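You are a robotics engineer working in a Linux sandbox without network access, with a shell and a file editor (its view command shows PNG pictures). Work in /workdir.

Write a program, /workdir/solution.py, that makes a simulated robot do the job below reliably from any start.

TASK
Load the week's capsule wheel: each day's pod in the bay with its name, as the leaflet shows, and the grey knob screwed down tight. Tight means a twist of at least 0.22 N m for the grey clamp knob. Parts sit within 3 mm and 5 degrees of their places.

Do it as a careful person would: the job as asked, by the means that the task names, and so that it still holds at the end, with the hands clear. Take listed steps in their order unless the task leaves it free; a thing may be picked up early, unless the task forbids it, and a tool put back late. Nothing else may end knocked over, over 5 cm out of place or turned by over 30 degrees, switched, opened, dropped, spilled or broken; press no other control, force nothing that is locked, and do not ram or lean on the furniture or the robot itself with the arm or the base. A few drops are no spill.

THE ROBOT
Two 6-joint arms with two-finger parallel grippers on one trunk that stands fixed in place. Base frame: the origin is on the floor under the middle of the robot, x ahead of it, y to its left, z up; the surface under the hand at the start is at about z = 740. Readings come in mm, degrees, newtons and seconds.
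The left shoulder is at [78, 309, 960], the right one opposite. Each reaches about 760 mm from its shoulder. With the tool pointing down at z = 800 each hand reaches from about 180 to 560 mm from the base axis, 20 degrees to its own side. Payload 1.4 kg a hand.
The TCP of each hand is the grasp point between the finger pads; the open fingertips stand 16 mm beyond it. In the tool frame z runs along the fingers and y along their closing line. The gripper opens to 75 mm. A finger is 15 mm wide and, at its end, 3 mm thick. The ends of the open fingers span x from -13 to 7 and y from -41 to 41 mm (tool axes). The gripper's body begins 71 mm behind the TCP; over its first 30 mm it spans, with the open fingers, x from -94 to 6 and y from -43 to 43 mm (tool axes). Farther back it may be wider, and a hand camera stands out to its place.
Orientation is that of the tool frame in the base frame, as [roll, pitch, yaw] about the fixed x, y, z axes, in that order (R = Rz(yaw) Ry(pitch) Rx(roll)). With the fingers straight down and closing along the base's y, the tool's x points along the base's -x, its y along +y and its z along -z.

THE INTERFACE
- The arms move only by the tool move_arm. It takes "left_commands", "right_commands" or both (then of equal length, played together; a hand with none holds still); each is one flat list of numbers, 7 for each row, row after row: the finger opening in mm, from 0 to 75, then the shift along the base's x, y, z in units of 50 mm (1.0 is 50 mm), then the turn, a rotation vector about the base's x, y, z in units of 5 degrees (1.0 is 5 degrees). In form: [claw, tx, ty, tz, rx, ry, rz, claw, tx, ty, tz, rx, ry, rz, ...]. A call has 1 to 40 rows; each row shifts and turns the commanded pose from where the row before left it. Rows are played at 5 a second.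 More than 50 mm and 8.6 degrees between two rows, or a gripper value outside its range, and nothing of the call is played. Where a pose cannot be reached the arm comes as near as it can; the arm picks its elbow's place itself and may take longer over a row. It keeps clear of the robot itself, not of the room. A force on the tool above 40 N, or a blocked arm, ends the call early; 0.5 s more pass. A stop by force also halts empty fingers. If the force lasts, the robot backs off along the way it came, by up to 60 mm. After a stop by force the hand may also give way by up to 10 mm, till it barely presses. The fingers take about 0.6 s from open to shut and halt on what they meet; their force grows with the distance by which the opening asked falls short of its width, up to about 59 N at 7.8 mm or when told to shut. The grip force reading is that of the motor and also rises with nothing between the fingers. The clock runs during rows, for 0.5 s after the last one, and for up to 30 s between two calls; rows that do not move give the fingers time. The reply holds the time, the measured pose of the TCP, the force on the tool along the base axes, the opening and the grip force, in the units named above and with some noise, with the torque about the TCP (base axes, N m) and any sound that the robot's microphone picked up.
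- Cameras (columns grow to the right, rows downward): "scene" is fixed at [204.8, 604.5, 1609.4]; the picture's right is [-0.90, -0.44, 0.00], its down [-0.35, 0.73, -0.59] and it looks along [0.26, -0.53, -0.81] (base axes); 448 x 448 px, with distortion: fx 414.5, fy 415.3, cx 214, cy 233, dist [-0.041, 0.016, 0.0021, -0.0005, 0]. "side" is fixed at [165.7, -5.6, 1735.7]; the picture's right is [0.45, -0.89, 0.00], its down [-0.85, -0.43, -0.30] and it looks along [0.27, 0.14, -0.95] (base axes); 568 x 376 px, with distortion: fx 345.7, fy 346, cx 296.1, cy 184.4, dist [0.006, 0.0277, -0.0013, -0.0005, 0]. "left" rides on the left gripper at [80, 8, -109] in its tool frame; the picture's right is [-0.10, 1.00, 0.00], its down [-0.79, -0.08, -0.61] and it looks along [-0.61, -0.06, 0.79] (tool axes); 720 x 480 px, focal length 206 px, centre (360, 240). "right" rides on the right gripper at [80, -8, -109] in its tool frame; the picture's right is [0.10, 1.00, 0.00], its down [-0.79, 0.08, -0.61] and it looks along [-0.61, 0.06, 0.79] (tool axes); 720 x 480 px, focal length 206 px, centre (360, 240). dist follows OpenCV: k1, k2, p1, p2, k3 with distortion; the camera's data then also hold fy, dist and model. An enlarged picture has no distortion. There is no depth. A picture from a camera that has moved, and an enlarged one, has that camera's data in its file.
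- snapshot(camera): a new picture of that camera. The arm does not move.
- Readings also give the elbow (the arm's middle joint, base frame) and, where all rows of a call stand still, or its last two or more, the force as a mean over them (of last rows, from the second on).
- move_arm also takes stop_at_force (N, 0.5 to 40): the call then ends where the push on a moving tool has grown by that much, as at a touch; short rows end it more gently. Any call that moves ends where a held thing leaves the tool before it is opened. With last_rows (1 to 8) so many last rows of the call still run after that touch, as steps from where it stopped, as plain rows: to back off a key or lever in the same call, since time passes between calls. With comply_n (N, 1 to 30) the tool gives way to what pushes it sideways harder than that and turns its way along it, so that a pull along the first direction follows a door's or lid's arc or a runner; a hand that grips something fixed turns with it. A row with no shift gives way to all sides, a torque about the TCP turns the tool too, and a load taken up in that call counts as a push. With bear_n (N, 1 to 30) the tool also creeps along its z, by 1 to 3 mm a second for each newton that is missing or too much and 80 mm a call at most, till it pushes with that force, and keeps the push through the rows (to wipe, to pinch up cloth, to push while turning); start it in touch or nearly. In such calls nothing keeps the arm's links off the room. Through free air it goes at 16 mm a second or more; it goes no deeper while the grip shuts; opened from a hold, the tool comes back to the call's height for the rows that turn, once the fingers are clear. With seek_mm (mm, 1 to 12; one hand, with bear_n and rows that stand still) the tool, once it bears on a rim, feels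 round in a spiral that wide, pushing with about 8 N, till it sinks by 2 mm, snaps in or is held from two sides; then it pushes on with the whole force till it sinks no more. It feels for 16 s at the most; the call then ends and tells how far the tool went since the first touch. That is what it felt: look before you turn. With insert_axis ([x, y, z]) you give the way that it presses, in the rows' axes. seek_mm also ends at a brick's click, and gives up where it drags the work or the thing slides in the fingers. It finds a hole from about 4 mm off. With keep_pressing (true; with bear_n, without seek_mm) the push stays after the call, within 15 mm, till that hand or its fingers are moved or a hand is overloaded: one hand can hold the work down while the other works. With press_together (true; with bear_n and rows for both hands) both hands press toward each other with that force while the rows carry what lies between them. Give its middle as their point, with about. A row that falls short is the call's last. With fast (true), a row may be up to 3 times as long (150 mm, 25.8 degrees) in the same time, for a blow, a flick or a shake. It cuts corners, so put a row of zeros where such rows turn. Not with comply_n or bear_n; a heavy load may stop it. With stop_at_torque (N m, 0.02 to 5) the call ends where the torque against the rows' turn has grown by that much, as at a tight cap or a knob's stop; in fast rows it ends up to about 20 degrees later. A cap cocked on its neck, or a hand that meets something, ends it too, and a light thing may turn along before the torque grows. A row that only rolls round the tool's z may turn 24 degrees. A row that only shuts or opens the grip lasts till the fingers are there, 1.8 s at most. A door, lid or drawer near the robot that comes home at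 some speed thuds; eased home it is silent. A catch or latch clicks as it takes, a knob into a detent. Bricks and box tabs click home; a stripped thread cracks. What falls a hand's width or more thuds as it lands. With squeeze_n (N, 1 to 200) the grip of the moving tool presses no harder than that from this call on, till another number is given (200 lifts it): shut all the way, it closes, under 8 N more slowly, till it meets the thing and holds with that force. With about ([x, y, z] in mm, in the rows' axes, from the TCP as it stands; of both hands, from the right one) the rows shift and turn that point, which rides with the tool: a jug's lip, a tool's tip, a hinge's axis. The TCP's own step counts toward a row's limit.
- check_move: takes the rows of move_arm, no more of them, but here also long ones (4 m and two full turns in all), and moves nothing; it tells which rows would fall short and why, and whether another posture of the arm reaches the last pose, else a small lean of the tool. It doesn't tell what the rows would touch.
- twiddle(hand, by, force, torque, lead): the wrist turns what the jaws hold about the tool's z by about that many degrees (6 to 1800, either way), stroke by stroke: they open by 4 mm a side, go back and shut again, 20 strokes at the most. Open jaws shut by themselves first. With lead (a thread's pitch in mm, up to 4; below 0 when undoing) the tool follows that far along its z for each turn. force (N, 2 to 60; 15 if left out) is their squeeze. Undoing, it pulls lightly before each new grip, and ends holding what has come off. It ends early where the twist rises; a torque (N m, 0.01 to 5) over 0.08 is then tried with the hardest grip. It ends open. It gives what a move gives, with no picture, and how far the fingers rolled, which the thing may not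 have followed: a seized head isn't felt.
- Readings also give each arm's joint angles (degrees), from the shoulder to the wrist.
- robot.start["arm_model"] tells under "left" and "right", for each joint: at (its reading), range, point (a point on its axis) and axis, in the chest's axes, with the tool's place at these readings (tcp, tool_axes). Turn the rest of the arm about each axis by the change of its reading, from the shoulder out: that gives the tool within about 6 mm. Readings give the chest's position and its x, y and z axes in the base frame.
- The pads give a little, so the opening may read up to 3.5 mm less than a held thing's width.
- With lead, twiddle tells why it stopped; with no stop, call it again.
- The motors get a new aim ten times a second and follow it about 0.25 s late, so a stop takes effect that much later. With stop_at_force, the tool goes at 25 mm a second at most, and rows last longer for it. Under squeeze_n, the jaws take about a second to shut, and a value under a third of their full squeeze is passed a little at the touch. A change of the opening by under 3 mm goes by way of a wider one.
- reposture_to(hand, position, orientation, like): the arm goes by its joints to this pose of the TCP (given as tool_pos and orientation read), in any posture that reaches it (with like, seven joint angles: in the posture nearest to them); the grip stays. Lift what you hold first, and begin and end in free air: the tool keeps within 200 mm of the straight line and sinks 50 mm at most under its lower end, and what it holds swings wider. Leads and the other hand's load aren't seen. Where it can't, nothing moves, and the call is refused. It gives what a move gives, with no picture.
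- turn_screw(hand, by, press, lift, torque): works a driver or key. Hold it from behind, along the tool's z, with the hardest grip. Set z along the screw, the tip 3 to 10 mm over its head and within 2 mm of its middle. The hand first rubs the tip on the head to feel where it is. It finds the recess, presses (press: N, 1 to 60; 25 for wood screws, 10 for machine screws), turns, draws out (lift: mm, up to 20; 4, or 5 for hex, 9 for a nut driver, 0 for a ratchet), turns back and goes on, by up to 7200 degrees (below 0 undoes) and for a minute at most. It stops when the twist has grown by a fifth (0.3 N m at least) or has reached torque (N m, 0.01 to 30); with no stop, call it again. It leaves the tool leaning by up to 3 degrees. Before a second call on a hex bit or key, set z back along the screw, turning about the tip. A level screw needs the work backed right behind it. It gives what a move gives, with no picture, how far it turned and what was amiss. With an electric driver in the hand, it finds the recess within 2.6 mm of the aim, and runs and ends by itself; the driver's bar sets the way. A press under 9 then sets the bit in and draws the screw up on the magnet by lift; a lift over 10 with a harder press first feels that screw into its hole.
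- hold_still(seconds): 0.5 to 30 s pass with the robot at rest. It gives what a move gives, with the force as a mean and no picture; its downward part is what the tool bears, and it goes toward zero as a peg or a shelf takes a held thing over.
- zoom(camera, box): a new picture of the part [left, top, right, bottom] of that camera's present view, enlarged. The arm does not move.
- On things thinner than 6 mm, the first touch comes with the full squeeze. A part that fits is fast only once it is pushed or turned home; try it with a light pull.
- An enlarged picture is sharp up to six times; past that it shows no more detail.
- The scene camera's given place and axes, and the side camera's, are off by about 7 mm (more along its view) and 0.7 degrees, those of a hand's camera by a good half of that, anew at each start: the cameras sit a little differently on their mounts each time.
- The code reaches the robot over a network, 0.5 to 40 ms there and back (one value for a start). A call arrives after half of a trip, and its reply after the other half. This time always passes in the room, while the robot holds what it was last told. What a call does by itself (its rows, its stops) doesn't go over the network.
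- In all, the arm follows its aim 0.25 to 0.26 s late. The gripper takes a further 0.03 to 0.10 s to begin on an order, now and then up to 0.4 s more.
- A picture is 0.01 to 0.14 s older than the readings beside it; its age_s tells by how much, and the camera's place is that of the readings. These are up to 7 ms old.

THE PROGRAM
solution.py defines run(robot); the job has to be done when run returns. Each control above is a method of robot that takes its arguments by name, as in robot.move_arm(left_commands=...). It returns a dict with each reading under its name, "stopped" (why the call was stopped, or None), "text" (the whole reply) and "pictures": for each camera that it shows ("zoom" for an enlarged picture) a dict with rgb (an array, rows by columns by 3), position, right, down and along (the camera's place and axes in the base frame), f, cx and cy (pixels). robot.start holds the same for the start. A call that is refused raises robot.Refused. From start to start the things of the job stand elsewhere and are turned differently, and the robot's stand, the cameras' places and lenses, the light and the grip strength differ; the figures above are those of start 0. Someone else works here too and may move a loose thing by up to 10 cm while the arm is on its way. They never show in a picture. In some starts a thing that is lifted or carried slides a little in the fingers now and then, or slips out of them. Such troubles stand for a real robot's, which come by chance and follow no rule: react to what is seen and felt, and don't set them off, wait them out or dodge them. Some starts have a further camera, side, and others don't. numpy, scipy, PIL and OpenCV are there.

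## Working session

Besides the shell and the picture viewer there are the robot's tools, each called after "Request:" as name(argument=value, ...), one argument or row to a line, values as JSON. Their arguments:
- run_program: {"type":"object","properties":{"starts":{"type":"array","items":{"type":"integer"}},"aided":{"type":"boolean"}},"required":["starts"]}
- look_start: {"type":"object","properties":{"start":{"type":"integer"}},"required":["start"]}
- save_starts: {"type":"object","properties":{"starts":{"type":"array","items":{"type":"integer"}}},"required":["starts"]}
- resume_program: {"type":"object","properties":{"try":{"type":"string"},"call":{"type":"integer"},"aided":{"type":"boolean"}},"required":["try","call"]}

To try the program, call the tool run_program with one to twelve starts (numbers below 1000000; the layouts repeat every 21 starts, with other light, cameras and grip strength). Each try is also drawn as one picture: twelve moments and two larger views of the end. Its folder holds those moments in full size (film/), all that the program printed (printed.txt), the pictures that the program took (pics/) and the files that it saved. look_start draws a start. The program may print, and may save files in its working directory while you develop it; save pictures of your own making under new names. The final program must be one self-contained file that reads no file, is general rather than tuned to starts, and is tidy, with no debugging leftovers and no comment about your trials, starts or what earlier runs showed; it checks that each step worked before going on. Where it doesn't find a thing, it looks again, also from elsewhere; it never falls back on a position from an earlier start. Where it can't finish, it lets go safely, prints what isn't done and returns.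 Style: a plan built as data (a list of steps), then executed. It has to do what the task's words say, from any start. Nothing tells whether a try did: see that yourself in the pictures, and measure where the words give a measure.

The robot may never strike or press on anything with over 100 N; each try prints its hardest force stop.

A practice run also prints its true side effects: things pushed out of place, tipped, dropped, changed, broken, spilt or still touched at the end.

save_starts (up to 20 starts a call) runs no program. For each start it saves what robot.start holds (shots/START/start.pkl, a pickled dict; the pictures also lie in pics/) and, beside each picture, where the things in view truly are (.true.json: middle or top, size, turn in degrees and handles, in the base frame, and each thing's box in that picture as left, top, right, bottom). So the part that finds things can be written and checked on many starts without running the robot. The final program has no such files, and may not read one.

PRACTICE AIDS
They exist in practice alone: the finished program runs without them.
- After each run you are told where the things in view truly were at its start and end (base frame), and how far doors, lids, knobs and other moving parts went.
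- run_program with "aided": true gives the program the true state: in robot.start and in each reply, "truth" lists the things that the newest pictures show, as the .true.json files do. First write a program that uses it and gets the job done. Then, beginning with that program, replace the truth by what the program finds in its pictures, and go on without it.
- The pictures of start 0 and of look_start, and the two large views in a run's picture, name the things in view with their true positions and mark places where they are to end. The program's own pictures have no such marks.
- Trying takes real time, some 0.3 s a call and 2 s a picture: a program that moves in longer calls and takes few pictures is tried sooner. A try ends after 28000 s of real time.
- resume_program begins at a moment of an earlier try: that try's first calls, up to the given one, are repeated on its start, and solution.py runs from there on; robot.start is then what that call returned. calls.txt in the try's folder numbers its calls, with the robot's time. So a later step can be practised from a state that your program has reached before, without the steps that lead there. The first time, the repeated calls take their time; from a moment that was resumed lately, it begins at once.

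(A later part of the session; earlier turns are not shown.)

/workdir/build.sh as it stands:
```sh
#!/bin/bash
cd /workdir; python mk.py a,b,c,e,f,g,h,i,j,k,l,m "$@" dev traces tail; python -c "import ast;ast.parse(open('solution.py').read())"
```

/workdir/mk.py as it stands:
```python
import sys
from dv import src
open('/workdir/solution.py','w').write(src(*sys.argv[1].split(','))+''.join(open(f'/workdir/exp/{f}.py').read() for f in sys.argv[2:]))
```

```bash
cd /workdir; cat src/k_job.py src/j_scene.py
```

```text
# ---------------------------------------------------------------- handling the parts

DOWN = np.diag([-1.0, 1.0, -1.0])


def pointing(position, heading, slant, roll=0.0):
    """The tool slanted from straight down toward the heading; unrolled, its camera is underneath."""
    return pose(position, turn(2, heading) @ turn(1, -slant) @ DOWN @ turn(2, roll))


class Worker:
    """Moves the two arms about the scene: to look, to pick, and to put down."""

    LOOKOUTS = ((310, 200, 1040, 27), (330, 340, 1030, 20), (370, 170, 1000, 20), (260, 260, 1010, 12))
    PARKING = (280, 450, 1020, 20)  # each: ahead, to the arm's own side, height and slant

    def __init__(self, robot):
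        self.arms, self.scene = [Arm(robot, side) for side in ("left", "right")], Scene()
        self.middle = 0.0  # how far to the left the work lies
        self.lookouts = collections.deque(self.LOOKOUTS)

    def travel(self, arm, T):
        """Swing the hand over to T, raised as far as needed to pass everything."""
        held = self.scene.held if self.scene.held and self.scene.held.arm is arm else None
        cloud = gripper_cloud(max(arm.width, arm.claw), arm.mount)
        if held:
            cloud = np.r_[cloud, apply(inv(held.grip), held.part.cloud)]
        obstacles = self.scene.obstacles(held and held.part)
        start, goal = arm.joints, arm.joints_for(T)

        def raised(lift):
            return np.clip(np.array([start, goal]) + (0, -lift, 0, lift, 0, 0), *arm.linkage.limits.T)

        def cost(lift):
            over = np.linspace(*raised(lift), 16)
            path = np.r_[np.linspace(start, over[0], 3), over, np.linspace(over[-1], goal, 3)]
            free = clearance(np.array([arm.truly(q, arm.errors) for q in path]), cloud, obstacles)
            return (np.maximum(25 - free, 0) ** 2).sum() + 10 * lift

        lift = min((0, 2, 4, 7, 11, 16, 22), key=cost)
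        arm.stop_check(arm.follow([*raised(lift), goal], 30 if held else 38, still=2))
        arm.trim()

    def withdraw(self, arm, post, middle=0.0):
        ahead, aside, height, slant = post
        T = arm.base @ pointing((ahead, middle + (aside if arm.side == "left" else -aside), height), 0, slant)
        if norm(gap(arm.pose, T)) > 50 and arm.room(T) > 0:
            self.travel(arm, T)

    def make_way(self, arm):
        for other in self.arms:
            if other is not arm:
                self.withdraw(other, self.PARKING)

    def look_from(self, lookout):
        """Take both hands to a lookout; returns the arms that see the wheel from there."""
        for arm in sorted(self.arms, key=lambda arm: norm(arm.pose[:2, 3])):
            arm.claw = NARROW
            self.withdraw(arm, lookout, self.middle)
        return [arm for arm in self.arms if self.get_bearings(arm)]

    def nearest_first(self, spot):
        return sorted(self.arms, key=lambda arm: norm(apply(arm.base, arm.linkage.base) - spot))

    def overlook(self, arm, roll, distance, spot=20 * UP):
        """Point the hand at a spot, by default the wheel, as steeply as the arm allows; False if it can't."""
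        for slant in range(20, 60, 5):
            T = pointing(spot, arm.heading_to(spot), slant, roll) @ pose(-distance * UP)
            if arm.room(T) > 6:
                self.make_way(arm)
                self.travel(arm, T)
                return True
        return False

    def survey(self, wanted):
        """Find the wheel and all loose parts anew. While the wanted one is seen poorly or not
        at all, look from closer and from elsewhere."""
        scene = self.scene
        for part in scene.parts:
            part.certainty = 0.0
        for lookout in self.lookouts:
            scene.search(self.look_from(lookout), [part for part in scene.parts if not part.placed])
            for arm in self.nearest_first(wanted.pose[:3, 3]) if wanted.certainty else ():
                if wanted.certainty < 1 and not wanted.placed and self.overlook(arm, 0, 130, wanted.pose[:3, 3]):
                    scene.search([arm], [wanted])
            if wanted.certainty > 0.85 or wanted.placed:
                return
        if not wanted.certainty:
            raise Setback(f"the {wanted.name} is nowhere to be seen")

    def get_bearings(self, arm):
        view = self.scene.see_wheel(arm)
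        if view:
            if not self.scene.knob.placed:
                self.scene.check_bays(arm, view, [pod for pod in self.scene.pods if pod.placed])
            return True
        moved = self.scene.find_wheel(arm)
        if moved is not None and arm is self.arms[0]:
            self.scene.board = inv(moved) @ self.scene.board
        return moved is not None

    # Picking and putting down

    def plan(self, part, home=True):
        return Planner(self.arms, self.scene, part, self.scene.held).next_transfer(home)

    def pick(self, transfer):
        """Take hold of a part and lift it; returns False if it no longer lies as was planned."""
        arm, part = transfer.arm, transfer.part
        self.make_way(arm)
        arm.claw = opening_for(transfer.width, PICK_ROOM)
        tool = transfer.tool_for(part.pose)
        least_room = np.clip(arm.room(tool) - 2, -2, 3)
        self.travel(arm, shifted(tool, HOVER * way_in(tool)))
        self.scene.see_wheel(arm)
        if self.relocate(arm, part) > 15 or arm.room(transfer.tool_for(part.pose)) < least_room:
            return False
        part.bad_picks.append(transfer)
        correction = np.zeros(6)
        for attempt in range(5):
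            tool = transfer.tool_for(part.pose)
            arm.approach(nudged(tool, correction), 25 * way_in(tool))
            correction += 0.7 * np.clip(gap(arm.pose, tool), -4, 4)
            self.recheck(arm, part)
            miss = gap(transfer.grip, inv(part.pose) @ arm.pose)
            if norm(miss[:3]) < 3.5 + 0.7 * attempt and norm(miss[3:]) < 5:
                break
        else:
            raise Setback(f"the fingers did not get round the {part.name}")
        arm.stop_check(arm.set_claw(0))
        if abs(arm.width - transfer.width + 0.5) > 4:
            raise Setback(f"the fingers did not close on the {part.name}")
        self.scene.held = transfer
        transfer.grip = inv(part.pose) @ arm.pose
        arm.stop_check(arm.glide(shifted(arm.pose, HOVER * UP)))
        self.see_held()
        part.bad_picks.pop()
        return True

    def relocate(self, arm, part):
        """Measure a part from close by; returns how far it is from where it was thought to be."""
        seen = self.scene.measure(arm, part, part.pose[:3, 3], part.pose)
        T = seen and (seen.pose if seen.pose[:3, 2] @ part.pose[:3, 2] > 0 else seen.pose @ FLIP)
        if seen is None or (norm(gap(part.pose, T)) > 25 and (seen.share < 0.85 or seen.count < 70)):
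            raise Setback(f"the {part.name} is not where it was")
        change, part.pose = norm(gap(part.pose, T)), T
        return change

    def recheck(self, arm, part):
        """With the fingers round a part the camera may be level with it, and then misjudges its
        distance and its tilt; those are taken in only a little."""
        before = part.pose
        self.relocate(arm, part)
        change, sight = gap(before, part.pose), unit((before - arm.camera)[:3, 3])
        change[:3] += (2 * np.tanh(change[:3] @ sight / 4) - change[:3] @ sight) * sight
        part.pose = nudged(before, change * (1, 1, 1, 0.2, 0.2, 0.7))

    def see_held(self):
        """Measure how the part sits in the fingers."""
        held = self.scene.held
        T = self.scene.measure_held() if held.arm.width > 15 else None
        if T is None:
            raise Setback(f"the {held.part.name} has slipped")
        held.part.pose, held.grip = T, inv(T) @ held.arm.pose

    def release(self, room):
        """Open the fingers, and take them up and away."""
        held, arm = self.scene.held, self.scene.held.arm
        held.part.pose, self.scene.held = held.place, None
        arm.set_claw(opening_for(held.width, room))
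        arm.stop_check(arm.glide(shifted(arm.pose, HOVER * way_in(arm.pose)), 10))

    def stand(self, target):
        held, arm = self.scene.held, self.scene.held.arm
        self.travel(arm, shifted(held.tool_for(target), 30 * UP))
        self.scene.see_wheel(arm)
        self.see_held()
        arm.stop_check(arm.glide(shifted(held.tool_for(target), -2 * UP), 6))
        self.release(PICK_ROOM)
        held.part.bad_picks.clear()

    def need_wheel(self, arm):
        if not self.scene.see_wheel(arm, least=55):
            raise Setback("the wheel is not where it was")

    def line_up(self, target, rise, within):
        """Lower the held part to the target again and again, till it arrives close enough to it."""
        held, arm, correction = self.scene.held, self.scene.held.arm, np.zeros(6)
        for attempt in range(8):
            tool = held.tool_for(target)
            arm.approach(nudged(tool, correction), rise * UP)
            correction += 0.7 * gap(arm.pose, tool)
            self.need_wheel(arm)
            miss = gap(held.place, target)
            if norm(miss[:2]) < within * (1 + attempt / 12) and norm(miss[3:]) < 2.5:
                return
        raise Setback(f"the {held.part.name} could not be lined up")

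    def fit_in(self, target, depth, within):
        """Carry the held part over its place, which is that deep, and sink it in. The distance from the
        camera is the least certain, and a part that touches skids away from the camera, so the aim
        is a little short, and varies from try to try."""
        held, arm = self.scene.held, self.scene.held.arm
        held.part.bad_fits.append(held)
        height = lambda: held.place[2, 3] - target[2, 3]
        self.travel(arm, shifted(held.tool_for(target), (depth + 30) * UP))
        for bias in (-0.5, -1.3, 0, 1, -2):
            self.need_wheel(arm)
            self.see_held()
            sight = unit((held.place - arm.camera)[:3, 3] * (1, 1, 0))
            self.line_up(shifted(target, (depth + 4) * UP + bias * within * sight), 26, within)
            for aim, expected in ((depth - 5.5, depth - 1), (-5, 2.5)):
                arm.stop_check(arm.shift((aim - height()) * UP, 4))
                self.scene.see_wheel(arm)
                if height() > expected:
                    break
            else:
                return
            arm.stop_check(arm.shift((depth + 33 - height()) * UP))
        raise Setback(f"the {held.part.name} does not go in")

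    def recover(self):
        """Put down what is held, on a free spot if possible, and get the hands clear."""
        held = self.scene.held
        self.lookouts.rotate(-1)
        if held and held.arm.width > 15:
            with contextlib.suppress(Setback):
                held.arm.glide(shifted(held.arm.pose, max(75 - held.place[2, 3], 0) * UP))
                aside = self.plan(held.part, home=False)
                if aside:
                    self.stand(aside.target)
        if self.scene.held:
            if held.arm.width > 15:
                held.arm.glide(shifted(held.arm.pose, -max(held.place[2, 3] - 10, 0) * UP), 6, stop_at_force=15)
            held.part.pose, self.scene.held = None, None
        for arm in self.arms:
            if arm.claw == 0:
                arm.set_claw(opening_for(arm.width, PLACE_ROOM + 2))
            if arm.pose[2, 3] < 95:
                arm.glide(shifted(arm.pose, HOVER * way_in(arm.pose)), 10)


# ---------------------------------------------------------------- what is known of the table

class Scene:
    def __init__(self):
        self.pods = [Pod(day, index, *colour) for index, (day, *colour) in enumerate(WEEK)]
        self.knob = Knob()
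        self.parts = [*self.pods, self.knob]
        self.board, self.held = np.eye(4), None

    def solids(self, without=None):
        if self.held:
            self.held.part.pose = self.held.place
        return [solid.moved(part.pose) for part in self.parts
                if part is not without and part.pose is not None for solid in part.solids]

    def obstacles(self, without=None):
        """The table and the board, then all that stands on them."""
        return [solid.moved(self.board) for solid in (*SURFACES, PIN, LEAFLET)] + [*WHEEL, ROUND_STUD] + self.solids(without)

    def blockers(self, arm, part):
        """All that may hide the part, in the camera's frame."""
        camera = inv(arm.camera)
        return arm.blockers() + [(solid.moved(camera), 1.5) for solid in WHEEL + self.solids(part)]

    # The wheel

    def see_wheel(self, arm, least=85):
        """Look at the wheel where it is expected, if so many of its edge points are in sight, and
        calibrate the arm by it; returns the view."""
        guess, blockers, held = inv(arm.camera), arm.blockers(), self.held and self.held.part
        edges_of = functools.partial(wheel_edges, self.solids(held))
        if held:
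            blockers += [(solid.moved(guess @ held.pose), 1.5) for solid in held.solids]
        if len(edges_of(arm.camera[:3, 3]).seen(arm.wide, guess, blockers).points) < least:
            return None
        view = arm.zoom(ring(WHEEL_RADIUS + 15, 10, 12))
        fit = fit_edges(view, guess, edges_of, blockers, WHEEL_PRIOR, REACHES)
        if fit.share < 0.85:
            fit = max(fit, track(view, guess, edges_of, blockers, WHEEL_PRIOR, 33), key=lambda fit: fit.share)
            fit = fit_edges(view, fit.pose, edges_of, blockers, WHEEL_PRIOR, REACHES)
        turned = gap(np.eye(4), arm.camera @ fit.pose)[3:]
        if fit.share < 0.65 or (fit.count < 130 and norm(turned * (1, 1, 0.4)) > 4):
            return None
        arm.learn(fit)
        return view

    def find_wheel(self, arm):
        """Search all that the arm sees for the wheel; returns where it stood in the world so far.
        Till it is known how the wheel is turned, its load may be in any of the bays."""
        load = [solid.moved(part.pose) for part in self.parts if part.placed for solid in part.solids]
        any_load = load and load + [Pod.solids[0].moved(pod.goal) for pod in self.pods]
        for spot, radius in find_discs(arm.snapshot(), arm, BAY_FLOOR, range(84, 135, 5))[:3]:
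            view, blockers = arm.zoom(ring(radius + 25, 0, 12) + spot), arm.blockers()
            middle = spot + (1 - WHEEL_RADIUS / radius) * (arm.camera[:3, 3] - spot)
            T = fit_whole_wheel(view, inv(arm.camera) @ pose(middle - BAY_FLOOR * UP),
                                functools.partial(wheel_edges, any_load), blockers)
            if T is None:
                continue
            fit = fit_edges(view, T, functools.partial(wheel_edges, load), blockers, WHEEL_PRIOR, REACHES)
            if fit.share > 0.6:
                found = arm.camera @ fit.pose
                found = pose(found[:3, 3] * (1, 1, 0), turn(2, heading_of(found)))
                arm.rebase(found)
                arm.learn(fit)
                arm.white = white_of(view, fit.pose)
                return found

    def check_bays(self, arm, view, pods):
        """Note for these pods whether they are down in their bays; returns those that the view shows."""
        shown = []
        for pod in pods:
            guess, blockers = inv(arm.camera) @ pod.goal, self.blockers(arm, pod)
            if len(Pod.edges(inv(guess)[:3, 3]).seen(view, guess, blockers).points) > 50:
                fit = fit_edges(view, guess, Pod.edges, blockers, known_within((2, 2, 2, 1, 1, 2)), REACHES)
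                pod.placed = fit.share > 0.5 and pod.is_home(arm.camera @ fit.pose, arm.camera)
                shown.append(pod)
        return shown

    # The loose parts

    def close_up(self, arm, part, spot):
        return arm.zoom(np.r_[ring(55, -12, 8), ring(55, 20, 8)] + spot), self.blockers(arm, part)

    def measure(self, arm, part, spot, known=None):
        """Enlarge a spot and fit the part there; returns the fit in the world, or None."""
        view, blockers = self.close_up(arm, part, spot)
        fit = best_fit(loose_fits(view, arm, part, blockers, spot, known), view, arm, part, blockers)
        return fit and Fit(arm.camera @ (fit.pose if part is self.knob else lid_up(view, fit.pose, blockers)),
                           fit.share, fit.count)

    def measure_held(self):
        """The pose of the held part in the world, or None."""
        arm, part = self.held.arm, self.held.part
        view, blockers = self.close_up(arm, part, self.held.place[:3, 3])
        fit = best_fit(held_fits(view, self.held, blockers), view, arm, part, blockers)
        return fit and arm.camera @ fit.pose

    def grounded(self, arm, part, T):
        """From afar the distance is the least certain: slide T along the line of sight till it rests."""
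        sight = T[:3, 3] - arm.camera[:3, 3]
        poses = pose(T[:3, 3] + np.linspace(-0.06, 0.06, 61)[:, None] * sight, T[:3, :3])
        obstacles = self.obstacles(part)
        touching = clearance(poses, part.cloud, obstacles[:2] + WHEEL[:1]) < 0
        if touching[0]:
            return None
        if norm(T[:2, 3]) > WHEEL_RADIUS and touching.any():
            return poses[touching.argmax()]
        return T if clearance(T[None], part.cloud, obstacles)[0] < 10 else None

    def candidates(self, arm, view, part):
        """The spots of a wide view that may hold the part, the likeliest first."""
        eye, chosen = arm.camera[:3, 3], []
        if part is self.knob:
            found = [(spot, 1 - part.radius / radius) for spot, radius in find_discs(view, arm, 0, (38.5, 41, 44, 47))]
        else:
            found = [(blob.spot, WALL_TOP / eye[2]) for blob in pod_blobs(view, arm.camera, arm.white, part, 10, 1000)]
        for spot, nearer in found:
            raised = spot + nearer * (eye - spot)
            spot = raised if norm(raised[:2]) < WHEEL_RADIUS else spot
            own = apply(inv(arm.base), spot)[:2]
            in_zone = ((WORK_ZONE[0] < own) & (own < WORK_ZONE[1])).all() and norm(spot) < SPREAD_OF_PARTS
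            printed = apply(inv(self.board), spot)[0] > BOARD_HIGH[0] + 35
            if in_zone and not printed and all(norm(spot - other) > 25 for other in chosen):
                chosen.append(spot)
        return chosen[:4]

    def search(self, arms, parts):
        """Locate the parts from where the arms stand, and note how well each of them was seen."""
        views = [arm.snapshot() for arm in arms]
        for part in parts:
            sightings = [(rank + norm(spot - arm.camera[:3, 3]) / 400, arm, spot) for arm, view in zip(arms, views)
                         for rank, spot in enumerate(self.candidates(arm, view, part))]
            for _, arm, spot in sorted(sightings, key=lambda sighting: sighting[0]):
                if part.certainty >= 1 or part.placed:
                    break
                hints = [T for T in (part.pose, part.home_near(pose(spot))) if T is not None and norm((T[:3, 3] - spot)[:2]) < 25]
                fit = self.measure(arm, part, spot, *hints[:1])
                T = fit and self.grounded(arm, part, fit.pose)
                if T is not None and (certainty := min(fit.share / 0.83, fit.count / 85)) > part.certainty:
                    part.pose, part.certainty = T, certainty
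                    if part.is_home(T, arm.camera):
                        part.settle(T)
```

```bash
cd /workdir; ./build.sh; cat exp/dev.py exp/traces.py exp/tail.py | head -120
```

```text
# ======== development harness (not part of the final program)
import pickle,time,traceback,os
np.set_printoptions(precision=1,suppress=True,linewidth=200)
LOGF=open('log.txt','w') if 'OFFLINE' not in globals() else None
NOW=[0,0]
def log(*a): print(f'[{NOW[0]} {NOW[1]:.0f}s]',*a,file=LOGF,flush=True)
def small(r):
    r=dict(r); r['pictures']={k:dict(v,rgb=cv2.imencode('.png',np.ascontiguousarray(v['rgb']),[cv2.IMWRITE_PNG_COMPRESSION,1])[1]) for k,v in r.get('pictures',{}).items()}; return r
class Recorder:
    def __init__(s,robot):
        s.r=robot; s.start=robot.start; s.Refused=robot.Refused; s.f=open('rec.pkl','wb'); pickle.dump(('start',{},small(robot.start)),s.f)
    def __getattr__(s,name):
        def call(**k):
            r=getattr(s.r,name)(**k); pickle.dump((name,k,small(r)),s.f); s.f.flush(); NOW[0]+=1; NOW[1]=r.get('clock',NOW[1])
            if r.get('stopped'): log('STOPPED',r['stopped'])
            if 'out of reach' in r['text']: log('STOPPED SHORT (out of reach)')
            for l in r['text'].split('\n'):
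                if 'sound' in l or 'hear' in l or 'microphone' in l: log('SOUND',l[:150])
            return r
        return call
def P(T): return 'None' if T is None else f'{T[:3,3]} h{heading_of(T):.1f} t{tilt_of(T):.1f}'
def show(x):
    if isinstance(x,np.ndarray): return P(x) if x.shape==(4,4) else str(x) if x.size<8 else ''
    if isinstance(x,Arm): return x.side
    if isinstance(x,(Pod,Knob)): return x.name[:3]
    if isinstance(x,Fit): return f'fit{x.share:.2f}/{x.count}'
    if isinstance(x,Transfer): return f'<{x.arm.side} {x.part.name[:3]} w{x.width} slant{180-tilt_of(x.target@x.grip):.0f} room{x.arm.room(x.target@x.grip):.0f} {"FINAL" if x.final else P(x.target)}>'
    if isinstance(x,(list,tuple)): return '['+','.join(map(show,x))+']' if len(x)<9 else ''
    if isinstance(x,float): return f'{x:.2f}'
    return str(x) if x is None or isinstance(x,(int,str,bool,np.bool_)) else ''
def trace(cls,*names,before=False):
    for name in names:
        if not hasattr(cls,name): continue
        def wrap(f,name=name):
            def g(s,*a,**k):
                if before: log('>',name,*map(show,a))
                try: r=f(s,*a,**k)
                except Setback as e:
                    if not hasattr(e,'told'): log('SETBACK in',name,e); e.told=1
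                    raise
                if not before: log('  ',name,*map(show,a[:3] if name!='measure' or len(a)<4 else a[:2]),'->',*([P(r.pose)] if isinstance(r,Fit) else []),show(r),*([gap(a[3],r.pose)] if name=='measure' and len(a)>3 and a[3] is not None and r is not None else []),LAST[0] if name=='measure' and r is None else '')
                return r
            return g
        setattr(cls,name,wrap(getattr(cls,name)))
LAST=['']
_fe=fit_edges
def fit_edges(view,*a):
    f=_fe(view,*a)
    if len(LAST)<2 or LAST[1] is not view or f.share>LAST[2]: LAST[:]=show(f),view,f.share
    return f
_learn=Arm.learn
def learn(s,f): log('   learn',s.side,show(f),gap(np.eye(4),s.camera@f.pose)); _learn(s,f)
Arm.learn=learn
exec(open('/workdir/exp/traces.py').read()) if 'OFFLINE' in globals() else None
def save(job):
    if LOGF is None: return
    sc=job.scene; h=sc.held
    st=dict(arms=[{k:v for k,v in vars(a).items() if k not in('robot','linkage','wide','reply')} for a in job.arms],start=small(job.arms[0].robot.start),
        parts=[(p.pose,p.placed) for p in sc.parts],board=sc.board,job={k:v for k,v in vars(job).items() if isinstance(v,(int,float,bool))},
        held=h and (job.arms.index(h.arm),sc.parts.index(h.part),h.grip,h.width,h.target,h.final))
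    pickle.dump(st,open(f'state_{NOW[0]}.pkl','wb')); log('saved')
def restore(robot,path):
    st=pickle.load(open(path,'rb')); now=robot.start; s0=dict(st['start']); s0['pictures']={k:dict(v,rgb=cv2.imdecode(v['rgb'],1)) for k,v in s0['pictures'].items()}
    robot.start=s0; job=Job(robot); sc=job.scene; NOW[0]=int(path.split('_')[-1][:-4])
    r=robot.hold_still(seconds=.5)
    for a,d in zip(job.arms,st['arms']): vars(a).update(d); a.reply=r
    for p,(T,pl) in zip(sc.parts,st['parts']): p.pose,p.placed=T,pl
    sc.board=st['board']; vars(job).update(st['job']); job.inspected={'open'}; job.calibrated=list(job.arms)
    for p in sc.pods:
        if p.pose is not None and np.allclose(p.pose,p.goal): p.pose=p.goal
    if st['held']:
        i,j,*rest=st['held']; h=sc.held=Transfer(job.arms[i],sc.parts[j],*rest); g=h.part.grips
        h.planned=g.poses[(norm((g.poses-h.grip)[:,:3,:3].reshape(-1,9))+(g.widths!=h.width)).argmin()]
    return job
trace(Scene,'find_wheel','measure','search','check_bays')
trace(Planner,'next_transfer')
def saving(name):
    f=getattr(Job,name)
    def g(s,*a,**k): save(s); return f(s,*a,**k)
    setattr(Job,name,g)
for n in('seat','mount','tighten','fit_in'): saving(n)
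trace(Job,'calibrate','seat','mount','tighten','inspect','pick','stand','fit_in','recover','survey','release',before=True)
trace(Job,'travel')
_approach=Arm.approach
def approach(s,T,*a):
    r=_approach(s,T,*a); log('   approach miss',gap(T,s.pose)); return r
Arm.approach=approach
_trim=Arm.trim
def trim(s): log('   trim',gap(s.linkage.forward(s.course), s.read)); _trim(s)
Arm.trim=trim
trace(Job,'knob_height','careful_stroke','best_swing','review')
_stroke=Job.stroke
def stroke(s,arm,grip,start,end,height,**k):
    r=_stroke(s,arm,grip,start,end,height,**k); log(f'   stroke {start:.0f}>{end:.0f} h{height:.1f} M',np.round(arm.reading('moment')*100),'F',arm.reading('contact_force'),f'w{arm.width:.1f}',r or ''); return r
Job.stroke=stroke
_sw=Scene.see_wheel
def see_wheel(s,arm,**k):
    r=_sw(s,arm,**k); h=s.held
    if h and h.arm is arm and norm(h.place[:2,3])<70 and h.place[2,3]<75: log('   held at',gap(getattr(h.part,'goal',pose(49*UP,turn(2,heading_of(h.place)))),h.place),'F',arm.reading('contact_force'))
    return r
Scene.see_wheel=see_wheel
trace(Job,'overlook',before=True)
_cb=Scene.check_bays
def check_bays(s,arm,view,pods):
    was=[p for p in s.pods if p.placed]; r=_cb(s,arm,view,pods)
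    for p in was:
        if not p.placed: log('UNSEATED',p.name)
    return r
Scene.check_bays=check_bays
_mh=Scene.measure_held
def measure_held(s):
    was=s.held.place; r=_mh(s); T=inv(s.held.arm.pose); log('   measure_held',LAST[0],'lost' if r is None else gap(T@was,T@r),f'w{s.held.arm.width:.1f}'); return r
Scene.measure_held=measure_held
_run=run
def run(robot):
    t0=time.process_time()
    try: _run(Recorder(robot))
    except Exception: log(traceback.format_exc()); raise
    finally: log('cpu',round(time.process_time()-t0))
```

Request:
run_program(
  starts=[42,45,50,72,38,35,63,66,22,23,25,26],
)

```text
start 42: the program ran to its end; ended at 816 s after 637 calls; force stops 0; side effects: none; picture: runs/028_start42/film.png
truly, at the start (base frame, mm): red monday pod middle [415.0, -161.0, 754.0], turned -62.0 degrees; orange tuesday pod middle [590.0, 406.0, 766.0], turned 178.0 degrees; yellow wednesday pod middle [518.0, -131.0, 766.0], turned 98.0 degrees; green thursday pod middle [505.0, 464.0, 754.0], turned -176.0 degrees; blue friday pod middle [685.0, -127.0, 766.0], turned -76.0 degrees; purple saturday pod middle [409.0, 274.0, 754.0], turned -16.0 degrees; pink sunday pod middle [412.0, -30.0, 758.0], turned -3.0 degrees; grey clamp knob middle [583.0, 328.0, 763.0], turned 0.0 degrees; pod wheel middle [550.0, 110.0, 780.0], turned -90.0 degrees; dark work board middle [600.0, 110.0, 749.0], turned -90.0 degrees; divider middle [565.0, -500.0, 774.0], turned 0.0 degrees; slotted block middle [565.0, -500.0, 750.0], turned 0.0 degrees
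truly, at the end (base frame, mm): red monday pod middle [499.0, 112.0, 780.0], turned -91.0 degrees; orange tuesday pod middle [520.0, 152.0, 780.0], turned -143.0 degrees; yellow wednesday pod middle [563.0, 161.0, 780.0], turned 166.0 degrees; green thursday pod middle [597.0, 132.0, 780.0], turned 114.0 degrees; blue friday pod middle [596.0, 87.0, 780.0], turned 63.0 degrees; purple saturday pod middle [561.0, 60.0, 780.0], turned 11.0 degrees; pink sunday pod middle [517.0, 72.0, 780.0], turned -40.0 degrees; grey clamp knob middle [550.0, 111.0, 805.0], turned -49.0 degrees; divider middle [565.0, -500.0, 774.0], turned 0.0 degrees; slotted block middle [565.0, -500.0, 750.0], turned 0.0 degrees; cloth tray middle [325.0, -725.0, 762.0], turned -90.0 degrees
The wheel is loaded and the knob is tight.

start 45: the program ran to its end; ended at 930 s after 749 calls; force stops 0; side effects: none; picture: runs/028_start45/film.png
truly, at the start (base frame, mm): red monday pod middle [482.0, 210.0, 766.0], turned -158.0 degrees; orange tuesday pod middle [645.0, 387.0, 763.0], turned -117.0 degrees; yellow wednesday pod middle [410.0, -167.0, 754.0], turned -92.0 degrees; green thursday pod middle [396.0, 294.0, 754.0], turned 110.0 degrees; blue friday pod middle [481.0, -134.0, 766.0], turned -43.0 degrees; purple saturday pod middle [509.0, 358.0, 766.0], turned -106.0 degrees; pink sunday pod middle [706.0, -133.0, 766.0], turned -79.0 degrees; grey clamp knob middle [607.0, 284.0, 763.0], turned -176.0 degrees; pod wheel middle [550.0, 60.0, 780.0], turned -90.0 degrees; green t-shirt middle [371.0, 800.0, 770.0], its own corners (two of the hem, then the upper outer ends) [[271.0, 816.0, 746.0], [415.0, 882.0, 753.0], [413.0, 854.0, 745.0], [291.0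, 758.0, 745.0]], the middle of its top edge [406.0, 781.0, 754.0], 22% lying open; dark work board middle [600.0, 60.0, 749.0], turned -90.0 degrees
truly, at the end (base frame, mm): red monday pod middle [506.0, 68.0, 780.0], turned -95.0 degrees; orange tuesday pod middle [529.0, 106.0, 780.0], turned -146.0 degrees; yellow wednesday pod middle [573.0, 112.0, 780.0], turned 162.0 degrees; green thursday pod middle [606.0, 80.0, 780.0], turned 111.0 degrees; blue friday pod middle [602.0, 36.0, 780.0], turned 59.0 degrees; purple saturday pod middle [564.0, 12.0, 780.0], turned 8.0 degrees; pink sunday pod middle [521.0, 25.0, 780.0], turned -44.0 degrees; grey clamp knob middle [557.0, 63.0, 805.0], turned 153.0 degrees; green t-shirt middle [371.0, 800.0, 770.0], its own corners (two of the hem, then the upper outer ends) [[271.0, 816.0, 746.0], [415.0, 882.0, 753.0], [413.0, 854.0, 745.0], [291.0, 758.0, 745.0]], the middle of its top edge [406.0, 781.0, 754.0], 22% lying open; divider middle [565.0, -550.0, 774.0], turned 0.0 degrees; slotted block middle [565.0, -550.0, 750.0], turned 0.0 degrees
The wheel is loaded and the knob is tight.

start 50: the program ran to its end; ended at 1016 s after 760 calls; force stops 0; side effects: none; picture: runs/028_start50/film.png
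truly, at the start (base frame, mm): red monday pod middle [471.0, -97.0, 766.0], turned -149.0 degrees; orange tuesday pod middle [408.0, 386.0, 758.0], turned 57.0 degrees; yellow wednesday pod middle [721.0, 109.0, 766.0], turned -81.0 degrees; green thursday pod middle [460.0, 255.0, 766.0], turned -154.0 degrees; blue friday pod middle [699.0, -118.0, 766.0], turned -173.0 degrees; purple saturday pod middle [397.0, 141.0, 754.0], turned 158.0 degrees; pink sunday pod middle [471.0, -193.0, 766.0], turned 26.0 degrees; grey clamp knob middle [553.0, 417.0, 763.0], turned -109.0 degrees
truly, at the end (base frame, mm): red monday pod middle [514.0, 120.0, 780.0], turned -103.0 degrees; orange tuesday pod middle [541.0, 155.0, 780.0], turned -154.0 degrees; yellow wednesday pod middle [587.0, 155.0, 780.0], turned 155.0 degrees; green thursday pod middle [614.0, 120.0, 780.0], turned 103.0 degrees; blue friday pod middle [604.0, 76.0, 780.0], turned 52.0 degrees; purple saturday pod middle [564.0, 57.0, 780.0], turned 0.0 degrees; pink sunday pod middle [523.0, 76.0, 780.0], turned -51.0 degrees; grey clamp knob middle [564.0, 108.0, 805.0], turned -47.0 degrees; divider middle [565.0, -500.0, 774.0], turned 0.0 degrees; slotted block middle [565.0, -500.0, 750.0], turned 0.0 degrees; cloth tray middle [325.0, -725.0, 762.0], turned -90.0 degrees; green t-shirt middle [371.0, 850.0, 770.0], its own corners (two of the hem, then the upper outer ends) [[271.0, 866.0, 746.0], [415.0, 932.0, 753.0], [413.0, 904.0, 745.0], [291.0, 808.0, 745.0]], the middle of its top edge [406.0, 831.0, 754.0], 22% lying open
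The wheel is loaded and the knob is tight.

start 72: the program ran to its end; ended at 996 s after 721 calls; force stops 0; side effects: none; picture: runs/028_start72/film.png
truly, at the start (base frame, mm): red monday pod middle [409.0, 38.0, 754.0], turned -114.0 degrees; orange tuesday pod middle [439.0, 550.0, 754.0], turned -168.0 degrees; yellow wednesday pod middle [615.0, -140.0, 754.0], turned 24.0 degrees; green thursday pod middle [714.0, 198.0, 766.0], turned -9.0 degrees; blue friday pod middle [538.0, 50.0, 766.0], turned 21.0 degrees; purple saturday pod middle [404.0, 374.0, 754.0], turned -14.0 degrees; pink sunday pod middle [498.0, -81.0, 766.0], turned 175.0 degrees; grey clamp knob middle [590.0, 492.0, 763.0], turned -128.0 degrees; divider middle [565.0, -400.0, 774.0], turned 0.0 degrees; slotted block middle [565.0, -400.0, 750.0], turned 0.0 degrees
truly, at the end (base frame, mm): red monday pod middle [520.0, 217.0, 780.0], turned -108.0 degrees; orange tuesday pod middle [550.0, 249.0, 780.0], turned -159.0 degrees; yellow wednesday pod middle [595.0, 246.0, 780.0], turned 149.0 degrees; green thursday pod middle [620.0, 207.0, 780.0], turned 98.0 degrees; blue friday pod middle [606.0, 164.0, 780.0], turned 47.0 degrees; purple saturday pod middle [563.0, 148.0, 780.0], turned -5.0 degrees; pink sunday pod middle [525.0, 172.0, 780.0], turned -56.0 degrees; grey clamp knob middle [568.0, 201.0, 805.0], turned -166.0 degrees; pod wheel middle [568.0, 201.0, 780.0], turned -108.0 degrees; dark work board middle [600.0, 210.0, 749.0], turned -90.0 degrees; leaflet middle [881.0, 228.0, 873.0], turned -89.0 degrees
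Setback in 'check the clamped pods': not every pod could be seen
Setback in 'check the clamped pods': the hand fell short
The wheel is loaded and the knob is tight.

start 38: the program ran to its end; ended at 843 s after 622 calls; force stops 0; side effects: none; picture: runs/028_start38/film.png
truly, at the start (base frame, mm): red monday pod middle [543.0, -26.0, 766.0], turned 159.0 degrees; orange tuesday pod middle [493.0, 446.0, 766.0], turned -71.0 degrees; yellow wednesday pod middle [403.0, -146.0, 754.0], turned -179.0 degrees; green thursday pod middle [397.0, 125.0, 754.0], turned 164.0 degrees; blue friday pod middle [660.0, -141.0, 766.0], turned -40.0 degrees; purple saturday pod middle [489.0, 330.0, 766.0], turned 135.0 degrees; pink sunday pod middle [418.0, -50.0, 754.0], turned -27.0 degrees; grey clamp knob middle [673.0, 371.0, 763.0], turned -36.0 degrees
truly, at the end (base frame, mm): red monday pod middle [498.0, 161.0, 780.0], turned -91.0 degrees; orange tuesday pod middle [518.0, 201.0, 780.0], turned -143.0 degrees; yellow wednesday pod middle [562.0, 211.0, 780.0], turned 166.0 degrees; green thursday pod middle [597.0, 182.0, 780.0], turned 115.0 degrees; blue friday pod middle [596.0, 136.0, 780.0], turned 63.0 degrees; purple saturday pod middle [560.0, 109.0, 780.0], turned 12.0 degrees; pink sunday pod middle [516.0, 120.0, 780.0], turned -40.0 degrees; grey clamp knob middle [550.0, 160.0, 805.0], turned -51.0 degrees; cloth tray middle [325.0, -675.0, 762.0], turned -90.0 degrees; divider middle [565.0, -450.0, 774.0], turned 0.0 degrees; slotted block middle [565.0, -450.0, 750.0], turned 0.0 degrees
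Setback in 'put the Thursday pod in its bay': the Thursday pod is not where it was
The wheel is loaded and the knob is tight.

start 35: the program ran to its end; ended at 863 s after 630 calls; force stops 0; side effects: none; picture: runs/028_start35/film.png
truly, at the start (base frame, mm): red monday pod middle [466.0, -348.0, 754.0], turned -37.0 degrees; orange tuesday pod middle [358.0, 234.0, 754.0], turned -140.0 degrees; yellow wednesday pod middle [367.0, -247.0, 760.0], turned -46.0 degrees; green thursday pod middle [459.0, 199.0, 766.0], turned -29.0 degrees; blue friday pod middle [642.0, -124.0, 766.0], turned 3.0 degrees; purple saturday pod middle [524.0, 369.0, 754.0], turned -85.0 degrees; pink sunday pod middle [351.0, -59.0, 754.0], turned -4.0 degrees; grey clamp knob middle [570.0, 250.0, 763.0], turned 0.0 degrees; pod wheel middle [500.0, 10.0, 780.0], turned -90.0 degrees; green t-shirt middle [321.0, 750.0, 770.0], its own corners (two of the hem, then the upper outer ends) [[221.0, 766.0, 746.0], [365.0, 832.0, 753.0], [363.0, 804.0, 745.0], [241.0, 708.0, 745.0]], the middle of its top edge [356.0, 731.0, 754.0], 22% lying open; dark work board middle [550.0, 10.0, 749.0], turned -90.0 degrees; divider middle [515.0, -600.0, 774.0], turned 0.0 degrees; slotted block middle [515.0, -600.0, 750.0], turned 0.0 degrees
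truly, at the end (base frame, mm): red monday pod middle [448.0, 14.0, 780.0], turned -92.0 degrees; orange tuesday pod middle [469.0, 55.0, 780.0], turned -144.0 degrees; yellow wednesday pod middle [513.0, 63.0, 780.0], turned 165.0 degrees; green thursday pod middle [547.0, 33.0, 780.0], turned 113.0 degrees; blue friday pod middle [545.0, -12.0, 780.0], turned 62.0 degrees; purple saturday pod middle [508.0, -39.0, 780.0], turned 11.0 degrees; pink sunday pod middle [465.0, -26.0, 780.0], turned -41.0 degrees; grey clamp knob middle [500.0, 12.0, 805.0], turned -69.0 degrees; divider middle [515.0, -600.0, 774.0], turned 0.0 degrees; green t-shirt middle [321.0, 750.0, 770.0], its own corners (two of the hem, then the upper outer ends) [[221.0, 766.0, 746.0], [365.0, 832.0, 753.0], [363.0, 804.0, 745.0], [241.0, 708.0, 745.0]], the middle of its top edge [356.0, 731.0, 754.0], 22% lying open; slotted block middle [515.0, -600.0, 750.0], turned 0.0 degrees
The wheel is loaded and the knob is tight.

start 63: the program ran to its end; ended at 818 s after 635 calls; force stops 0; side effects: none; picture: runs/028_start63/film.png
truly, at the start (base frame, mm): red monday pod middle [415.0, -161.0, 754.0], turned -62.0 degrees; orange tuesday pod middle [590.0, 406.0, 766.0], turned 178.0 degrees; yellow wednesday pod middle [518.0, -131.0, 766.0], turned 98.0 degrees; green thursday pod middle [505.0, 464.0, 754.0], turned -176.0 degrees; blue friday pod middle [685.0, -127.0, 766.0], turned -76.0 degrees; purple saturday pod middle [409.0, 274.0, 754.0], turned -16.0 degrees; pink sunday pod middle [412.0, -30.0, 758.0], turned -3.0 degrees; grey clamp knob middle [583.0, 328.0, 763.0], turned 0.0 degrees; pod wheel middle [550.0, 110.0, 780.0], turned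 -90.0 degrees; divider middle [565.0, -500.0, 774.0], turned 0.0 degrees; slotted block middle [565.0, -500.0, 750.0], turned 0.0 degrees
truly, at the end (base frame, mm): red monday pod middle [514.0, 131.0, 780.0], turned -102.0 degrees; orange tuesday pod middle [542.0, 166.0, 780.0], turned -153.0 degrees; yellow wednesday pod middle [586.0, 167.0, 780.0], turned 155.0 degrees; green thursday pod middle [615.0, 132.0, 780.0], turned 104.0 degrees; blue friday pod middle [605.0, 88.0, 780.0], turned 52.0 degrees; purple saturday pod middle [565.0, 68.0, 780.0], turned 1.0 degrees; pink sunday pod middle [525.0, 87.0, 780.0], turned -51.0 degrees; grey clamp knob middle [564.0, 120.0, 805.0], turned -55.0 degrees; green t-shirt middle [371.0, 850.0, 770.0], its own corners (two of the hem, then the upper outer ends) [[271.0, 866.0, 746.0], [415.0, 932.0, 753.0], [413.0, 904.0, 745.0], [291.0, 808.0, 745.0]], the middle of its top edge [406.0, 831.0, 754.0], 22% lying open
Setback in 'put the Friday pod in its bay': the Friday pod is not where it was
The wheel is loaded and the knob is tight.

start 66: the program ran to its end; ended at 949 s after 743 calls; force stops 0; side effects: none; picture: runs/028_start66/film.png
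truly, at the start (base frame, mm): red monday pod middle [482.0, 210.0, 766.0], turned -158.0 degrees; orange tuesday pod middle [645.0, 387.0, 763.0], turned -117.0 degrees; yellow wednesday pod middle [410.0, -167.0, 754.0], turned -91.0 degrees; green thursday pod middle [396.0, 294.0, 754.0], turned 110.0 degrees; blue friday pod middle [481.0, -134.0, 766.0], turned -43.0 degrees; purple saturday pod middle [509.0, 358.0, 766.0], turned -106.0 degrees; pink sunday pod middle [706.0, -133.0, 766.0], turned -79.0 degrees; grey clamp knob middle [607.0, 284.0, 763.0], turned -176.0 degrees; pod wheel middle [550.0, 60.0, 780.0], turned -90.0 degrees; green t-shirt middle [371.0, 800.0, 770.0], its own corners (two of the hem, then the upper outer ends) [[270.0, 816.0, 746.0], [414.0, 882.0, 753.0], [412.0, 855.0, 745.0], [291.0, 758.0, 745.0]], the middle of its top edge [405.0, 781.0, 754.0], 22% lying open; dark work board middle [600.0, 60.0, 749.0], turned -90.0 degrees
truly, at the end (base frame, mm): red monday pod middle [499.0, 63.0, 780.0], turned -91.0 degrees; orange tuesday pod middle [520.0, 103.0, 780.0], turned -143.0 degrees; yellow wednesday pod middle [564.0, 112.0, 780.0], turned 166.0 degrees; green thursday pod middle [599.0, 82.0, 780.0], turned 114.0 degrees; blue friday pod middle [597.0, 37.0, 780.0], turned 63.0 degrees; purple saturday pod middle [561.0, 10.0, 780.0], turned 11.0 degrees; pink sunday pod middle [517.0, 21.0, 780.0], turned -40.0 degrees; grey clamp knob middle [551.0, 61.0, 805.0], turned 152.0 degrees; divider middle [565.0, -550.0, 774.0], turned 0.0 degrees; slotted block middle [565.0, -550.0, 750.0], turned 0.0 degrees; cloth tray middle [325.0, -775.0, 762.0], turned -90.0 degrees; green t-shirt middle [371.0, 800.0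, 770.0], its own corners (two of the hem, then the upper outer ends) [[270.0, 816.0, 746.0], [414.0, 882.0, 753.0], [412.0, 855.0, 745.0], [291.0, 758.0, 745.0]], the middle of its top edge [405.0, 781.0, 754.0], 22% lying open
Setback in 'put the Saturday pod in its bay': the Saturday pod is not where it was
The wheel is loaded and the knob is tight.

start 22: the program ran to its end; ended at 1046 s after 900 calls; force stops 0; side effects: none; picture: runs/028_start22/film.png
truly, at the start (base frame, mm): red monday pod middle [365.0, -39.0, 759.0], turned 128.0 degrees; orange tuesday pod middle [586.0, 315.0, 766.0], turned 27.0 degrees; yellow wednesday pod middle [669.0, 34.0, 766.0], turned 167.0 degrees; green thursday pod middle [492.0, 260.0, 766.0], turned -18.0 degrees; blue friday pod middle [437.0, -171.0, 766.0], turned 160.0 degrees; purple saturday pod middle [364.0, 355.0, 754.0], turned -98.0 degrees; pink sunday pod middle [643.0, -51.0, 766.0], turned 166.0 degrees; grey clamp knob middle [664.0, 189.0, 763.0], turned -167.0 degrees; pod wheel middle [500.0, 110.0, 780.0], turned -90.0 degrees
truly, at the end (base frame, mm): red monday pod middle [445.0, 110.0, 780.0], turned -90.0 degrees; orange tuesday pod middle [465.0, 150.0, 780.0], turned -141.0 degrees; yellow wednesday pod middle [508.0, 161.0, 780.0], turned 167.0 degrees; green thursday pod middle [543.0, 132.0, 780.0], turned 116.0 degrees; blue friday pod middle [543.0, 87.0, 780.0], turned 64.0 degrees; purple saturday pod middle [508.0, 59.0, 780.0], turned 13.0 degrees; pink sunday pod middle [464.0, 69.0, 780.0], turned -38.0 degrees; grey clamp knob middle [497.0, 110.0, 805.0], turned 169.0 degrees; divider middle [515.0, -500.0, 774.0], turned 0.0 degrees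; slotted block middle [515.0, -500.0, 750.0], turned 0.0 degrees; cloth tray middle [275.0, -725.0, 762.0], turned -90.0 degrees
Setback in 'put the Friday pod in its bay': the Friday pod is not where it was
The wheel is loaded and the knob is tight.

start 23: the program ran to its end; ended at 929 s after 732 calls; force stops 0; side effects: none; picture: runs/028_start23/film.png
truly, at the start (base frame, mm): red monday pod middle [359.0, 19.0, 758.0], turned 9.0 degrees; orange tuesday pod middle [355.0, 351.0, 754.0], turned -89.0 degrees; yellow wednesday pod middle [626.0, -100.0, 766.0], turned -55.0 degrees; green thursday pod middle [650.0, 100.0, 766.0], turned -158.0 degrees; blue friday pod middle [474.0, -91.0, 766.0], turned 5.0 degrees; purple saturday pod middle [643.0, 230.0, 766.0], turned 70.0 degrees; pink sunday pod middle [355.0, -126.0, 758.0], turned 163.0 degrees; grey clamp knob middle [573.0, 390.0, 763.0], turned -165.0 degrees; divider middle [515.0, -450.0, 774.0], turned 0.0 degrees; slotted block middle [515.0, -450.0, 750.0], turned 0.0 degrees; pod wheel middle [500.0, 160.0, 780.0], turned -90.0 degrees
truly, at the end (base frame, mm): red monday pod middle [447.0, 159.0, 780.0], turned -89.0 degrees; orange tuesday pod middle [467.0, 199.0, 780.0], turned -141.0 degrees; yellow wednesday pod middle [510.0, 210.0, 780.0], turned 168.0 degrees; green thursday pod middle [546.0, 182.0, 780.0], turned 116.0 degrees; blue friday pod middle [546.0, 137.0, 780.0], turned 65.0 degrees; purple saturday pod middle [511.0, 108.0, 780.0], turned 14.0 degrees; pink sunday pod middle [467.0, 118.0, 780.0], turned -38.0 degrees; grey clamp knob middle [500.0, 159.0, 805.0], turned 174.0 degrees; divider middle [515.0, -450.0, 774.0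], turned 0.0 degrees; cloth tray middle [275.0, -675.0, 762.0], turned -90.0 degrees; slotted block middle [515.0, -450.0, 750.0], turned 0.0 degrees; pod wheel middle [500.0, 159.0, 780.0], turned -89.0 degrees; red tea towel middle [581.0, -629.0, 757.0], its own corners [[527.0, -618.0, 741.0], [480.0, -667.0, 745.0], [721.0, -605.0, 741.0], [694.0, -499.0, 741.0]], 28% lying open
The wheel is loaded and the knob is tight.

start 25: the program ran to its end; ended at 888 s after 667 calls; force stops 0; side effects: none; picture: runs/028_start25/film.png
truly, at the start (base frame, mm): red monday pod middle [643.0, -180.0, 766.0], turned -105.0 degrees; orange tuesday pod middle [600.0, 319.0, 766.0], turned 104.0 degrees; yellow wednesday pod middle [391.0, -268.0, 761.0], turned 110.0 degrees; green thursday pod middle [355.0, 267.0, 758.0], turned 169.0 degrees; blue friday pod middle [503.0, -285.0, 754.0], turned 31.0 degrees; purple saturday pod middle [460.0, 413.0, 754.0], turned -110.0 degrees; pink sunday pod middle [451.0, -146.0, 766.0], turned 98.0 degrees; grey clamp knob middle [570.0, 230.0, 763.0], turned -90.0 degrees; divider middle [515.0, -550.0, 774.0], turned 0.0 degrees; slotted block middle [515.0, -550.0, 750.0], turned 0.0 degrees; pod wheel middle [500.0, 60.0, 780.0], turned -90.0 degrees
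truly, at the end (base frame, mm): red monday pod middle [449.0, 61.0, 780.0], turned -90.0 degrees; orange tuesday pod middle [469.0, 102.0, 780.0], turned -141.0 degrees; yellow wednesday pod middle [512.0, 111.0, 780.0], turned 167.0 degrees; green thursday pod middle [547.0, 83.0, 780.0], turned 116.0 degrees; blue friday pod middle [547.0, 38.0, 780.0], turned 64.0 degrees; purple saturday pod middle [511.0, 10.0, 780.0], turned 13.0 degrees; pink sunday pod middle [468.0, 20.0, 780.0], turned -38.0 degrees; grey clamp knob middle [500.0, 61.0, 805.0], turned -72.0 degrees; divider middle [515.0, -550.0, 774.0], turned 0.0 degrees; slotted block middle [515.0, -550.0, 750.0], turned 0.0 degrees; cloth tray middle [275.0, -775.0, 762.0], turned -90.0 degrees; green t-shirt middle [321.0, 800.0, 770.0], its own corners (two of the hem, then the upper outer ends) [[221.0, 816.0, 746.0], [365.0, 882.0, 753.0], [363.0, 854.0, 745.0], [241.0, 758.0, 745.0]], the middle of its top edge [356.0, 781.0, 754.0], 22% lying open
Setback in 'put the Tuesday pod in its bay': the Tuesday pod does not go in
The wheel is loaded and the knob is tight.

start 26: the program ran to its end; ended at 891 s after 680 calls; force stops 0; side effects: none; picture: runs/028_start26/film.png
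truly, at the start (base frame, mm): red monday pod middle [504.0, -101.0, 766.0], turned -177.0 degrees; orange tuesday pod middle [549.0, 456.0, 754.0], turned 137.0 degrees; yellow wednesday pod middle [592.0, -63.0, 766.0], turned 77.0 degrees; green thursday pod middle [526.0, 272.0, 766.0], turned -161.0 degrees; blue friday pod middle [386.0, -235.0, 754.0], turned 10.0 degrees; purple saturday pod middle [637.0, 370.0, 766.0], turned -20.0 degrees; pink sunday pod middle [646.0, -138.0, 766.0], turned -174.0 degrees; grey clamp knob middle [394.0, 416.0, 763.0], turned -129.0 degrees; pod wheel middle [500.0, 110.0, 780.0], turned -90.0 degrees; divider middle [515.0, -500.0, 774.0], turned 0.0 degrees; slotted block middle [515.0, -500.0, 750.0], turned 0.0 degrees; dark work board middle [550.0, 110.0, 749.0], turned -90.0 degrees
truly, at the end (base frame, mm): red monday pod middle [449.0, 115.0, 780.0], turned -91.0 degrees; orange tuesday pod middle [469.0, 155.0, 780.0], turned -142.0 degrees; yellow wednesday pod middle [513.0, 164.0, 780.0], turned 167.0 degrees; green thursday pod middle [547.0, 136.0, 780.0], turned 115.0 degrees; blue friday pod middle [546.0, 91.0, 780.0], turned 64.0 degrees; purple saturday pod middle [511.0, 63.0, 780.0], turned 12.0 degrees; pink sunday pod middle [467.0, 74.0, 780.0], turned -39.0 degrees; grey clamp knob middle [500.0, 114.0, 805.0], turned 134.0 degrees; divider middle [515.0, -500.0, 774.0], turned 0.0 degrees; slotted block middle [515.0, -500.0, 750.0], turned 0.0 degrees; cloth tray middle [275.0, -725.0, 762.0], turned -90.0 degrees
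Setback in 'put the Monday pod in its bay': the Monday pod is not where it was
The wheel is loaded and the knob is tight.
```

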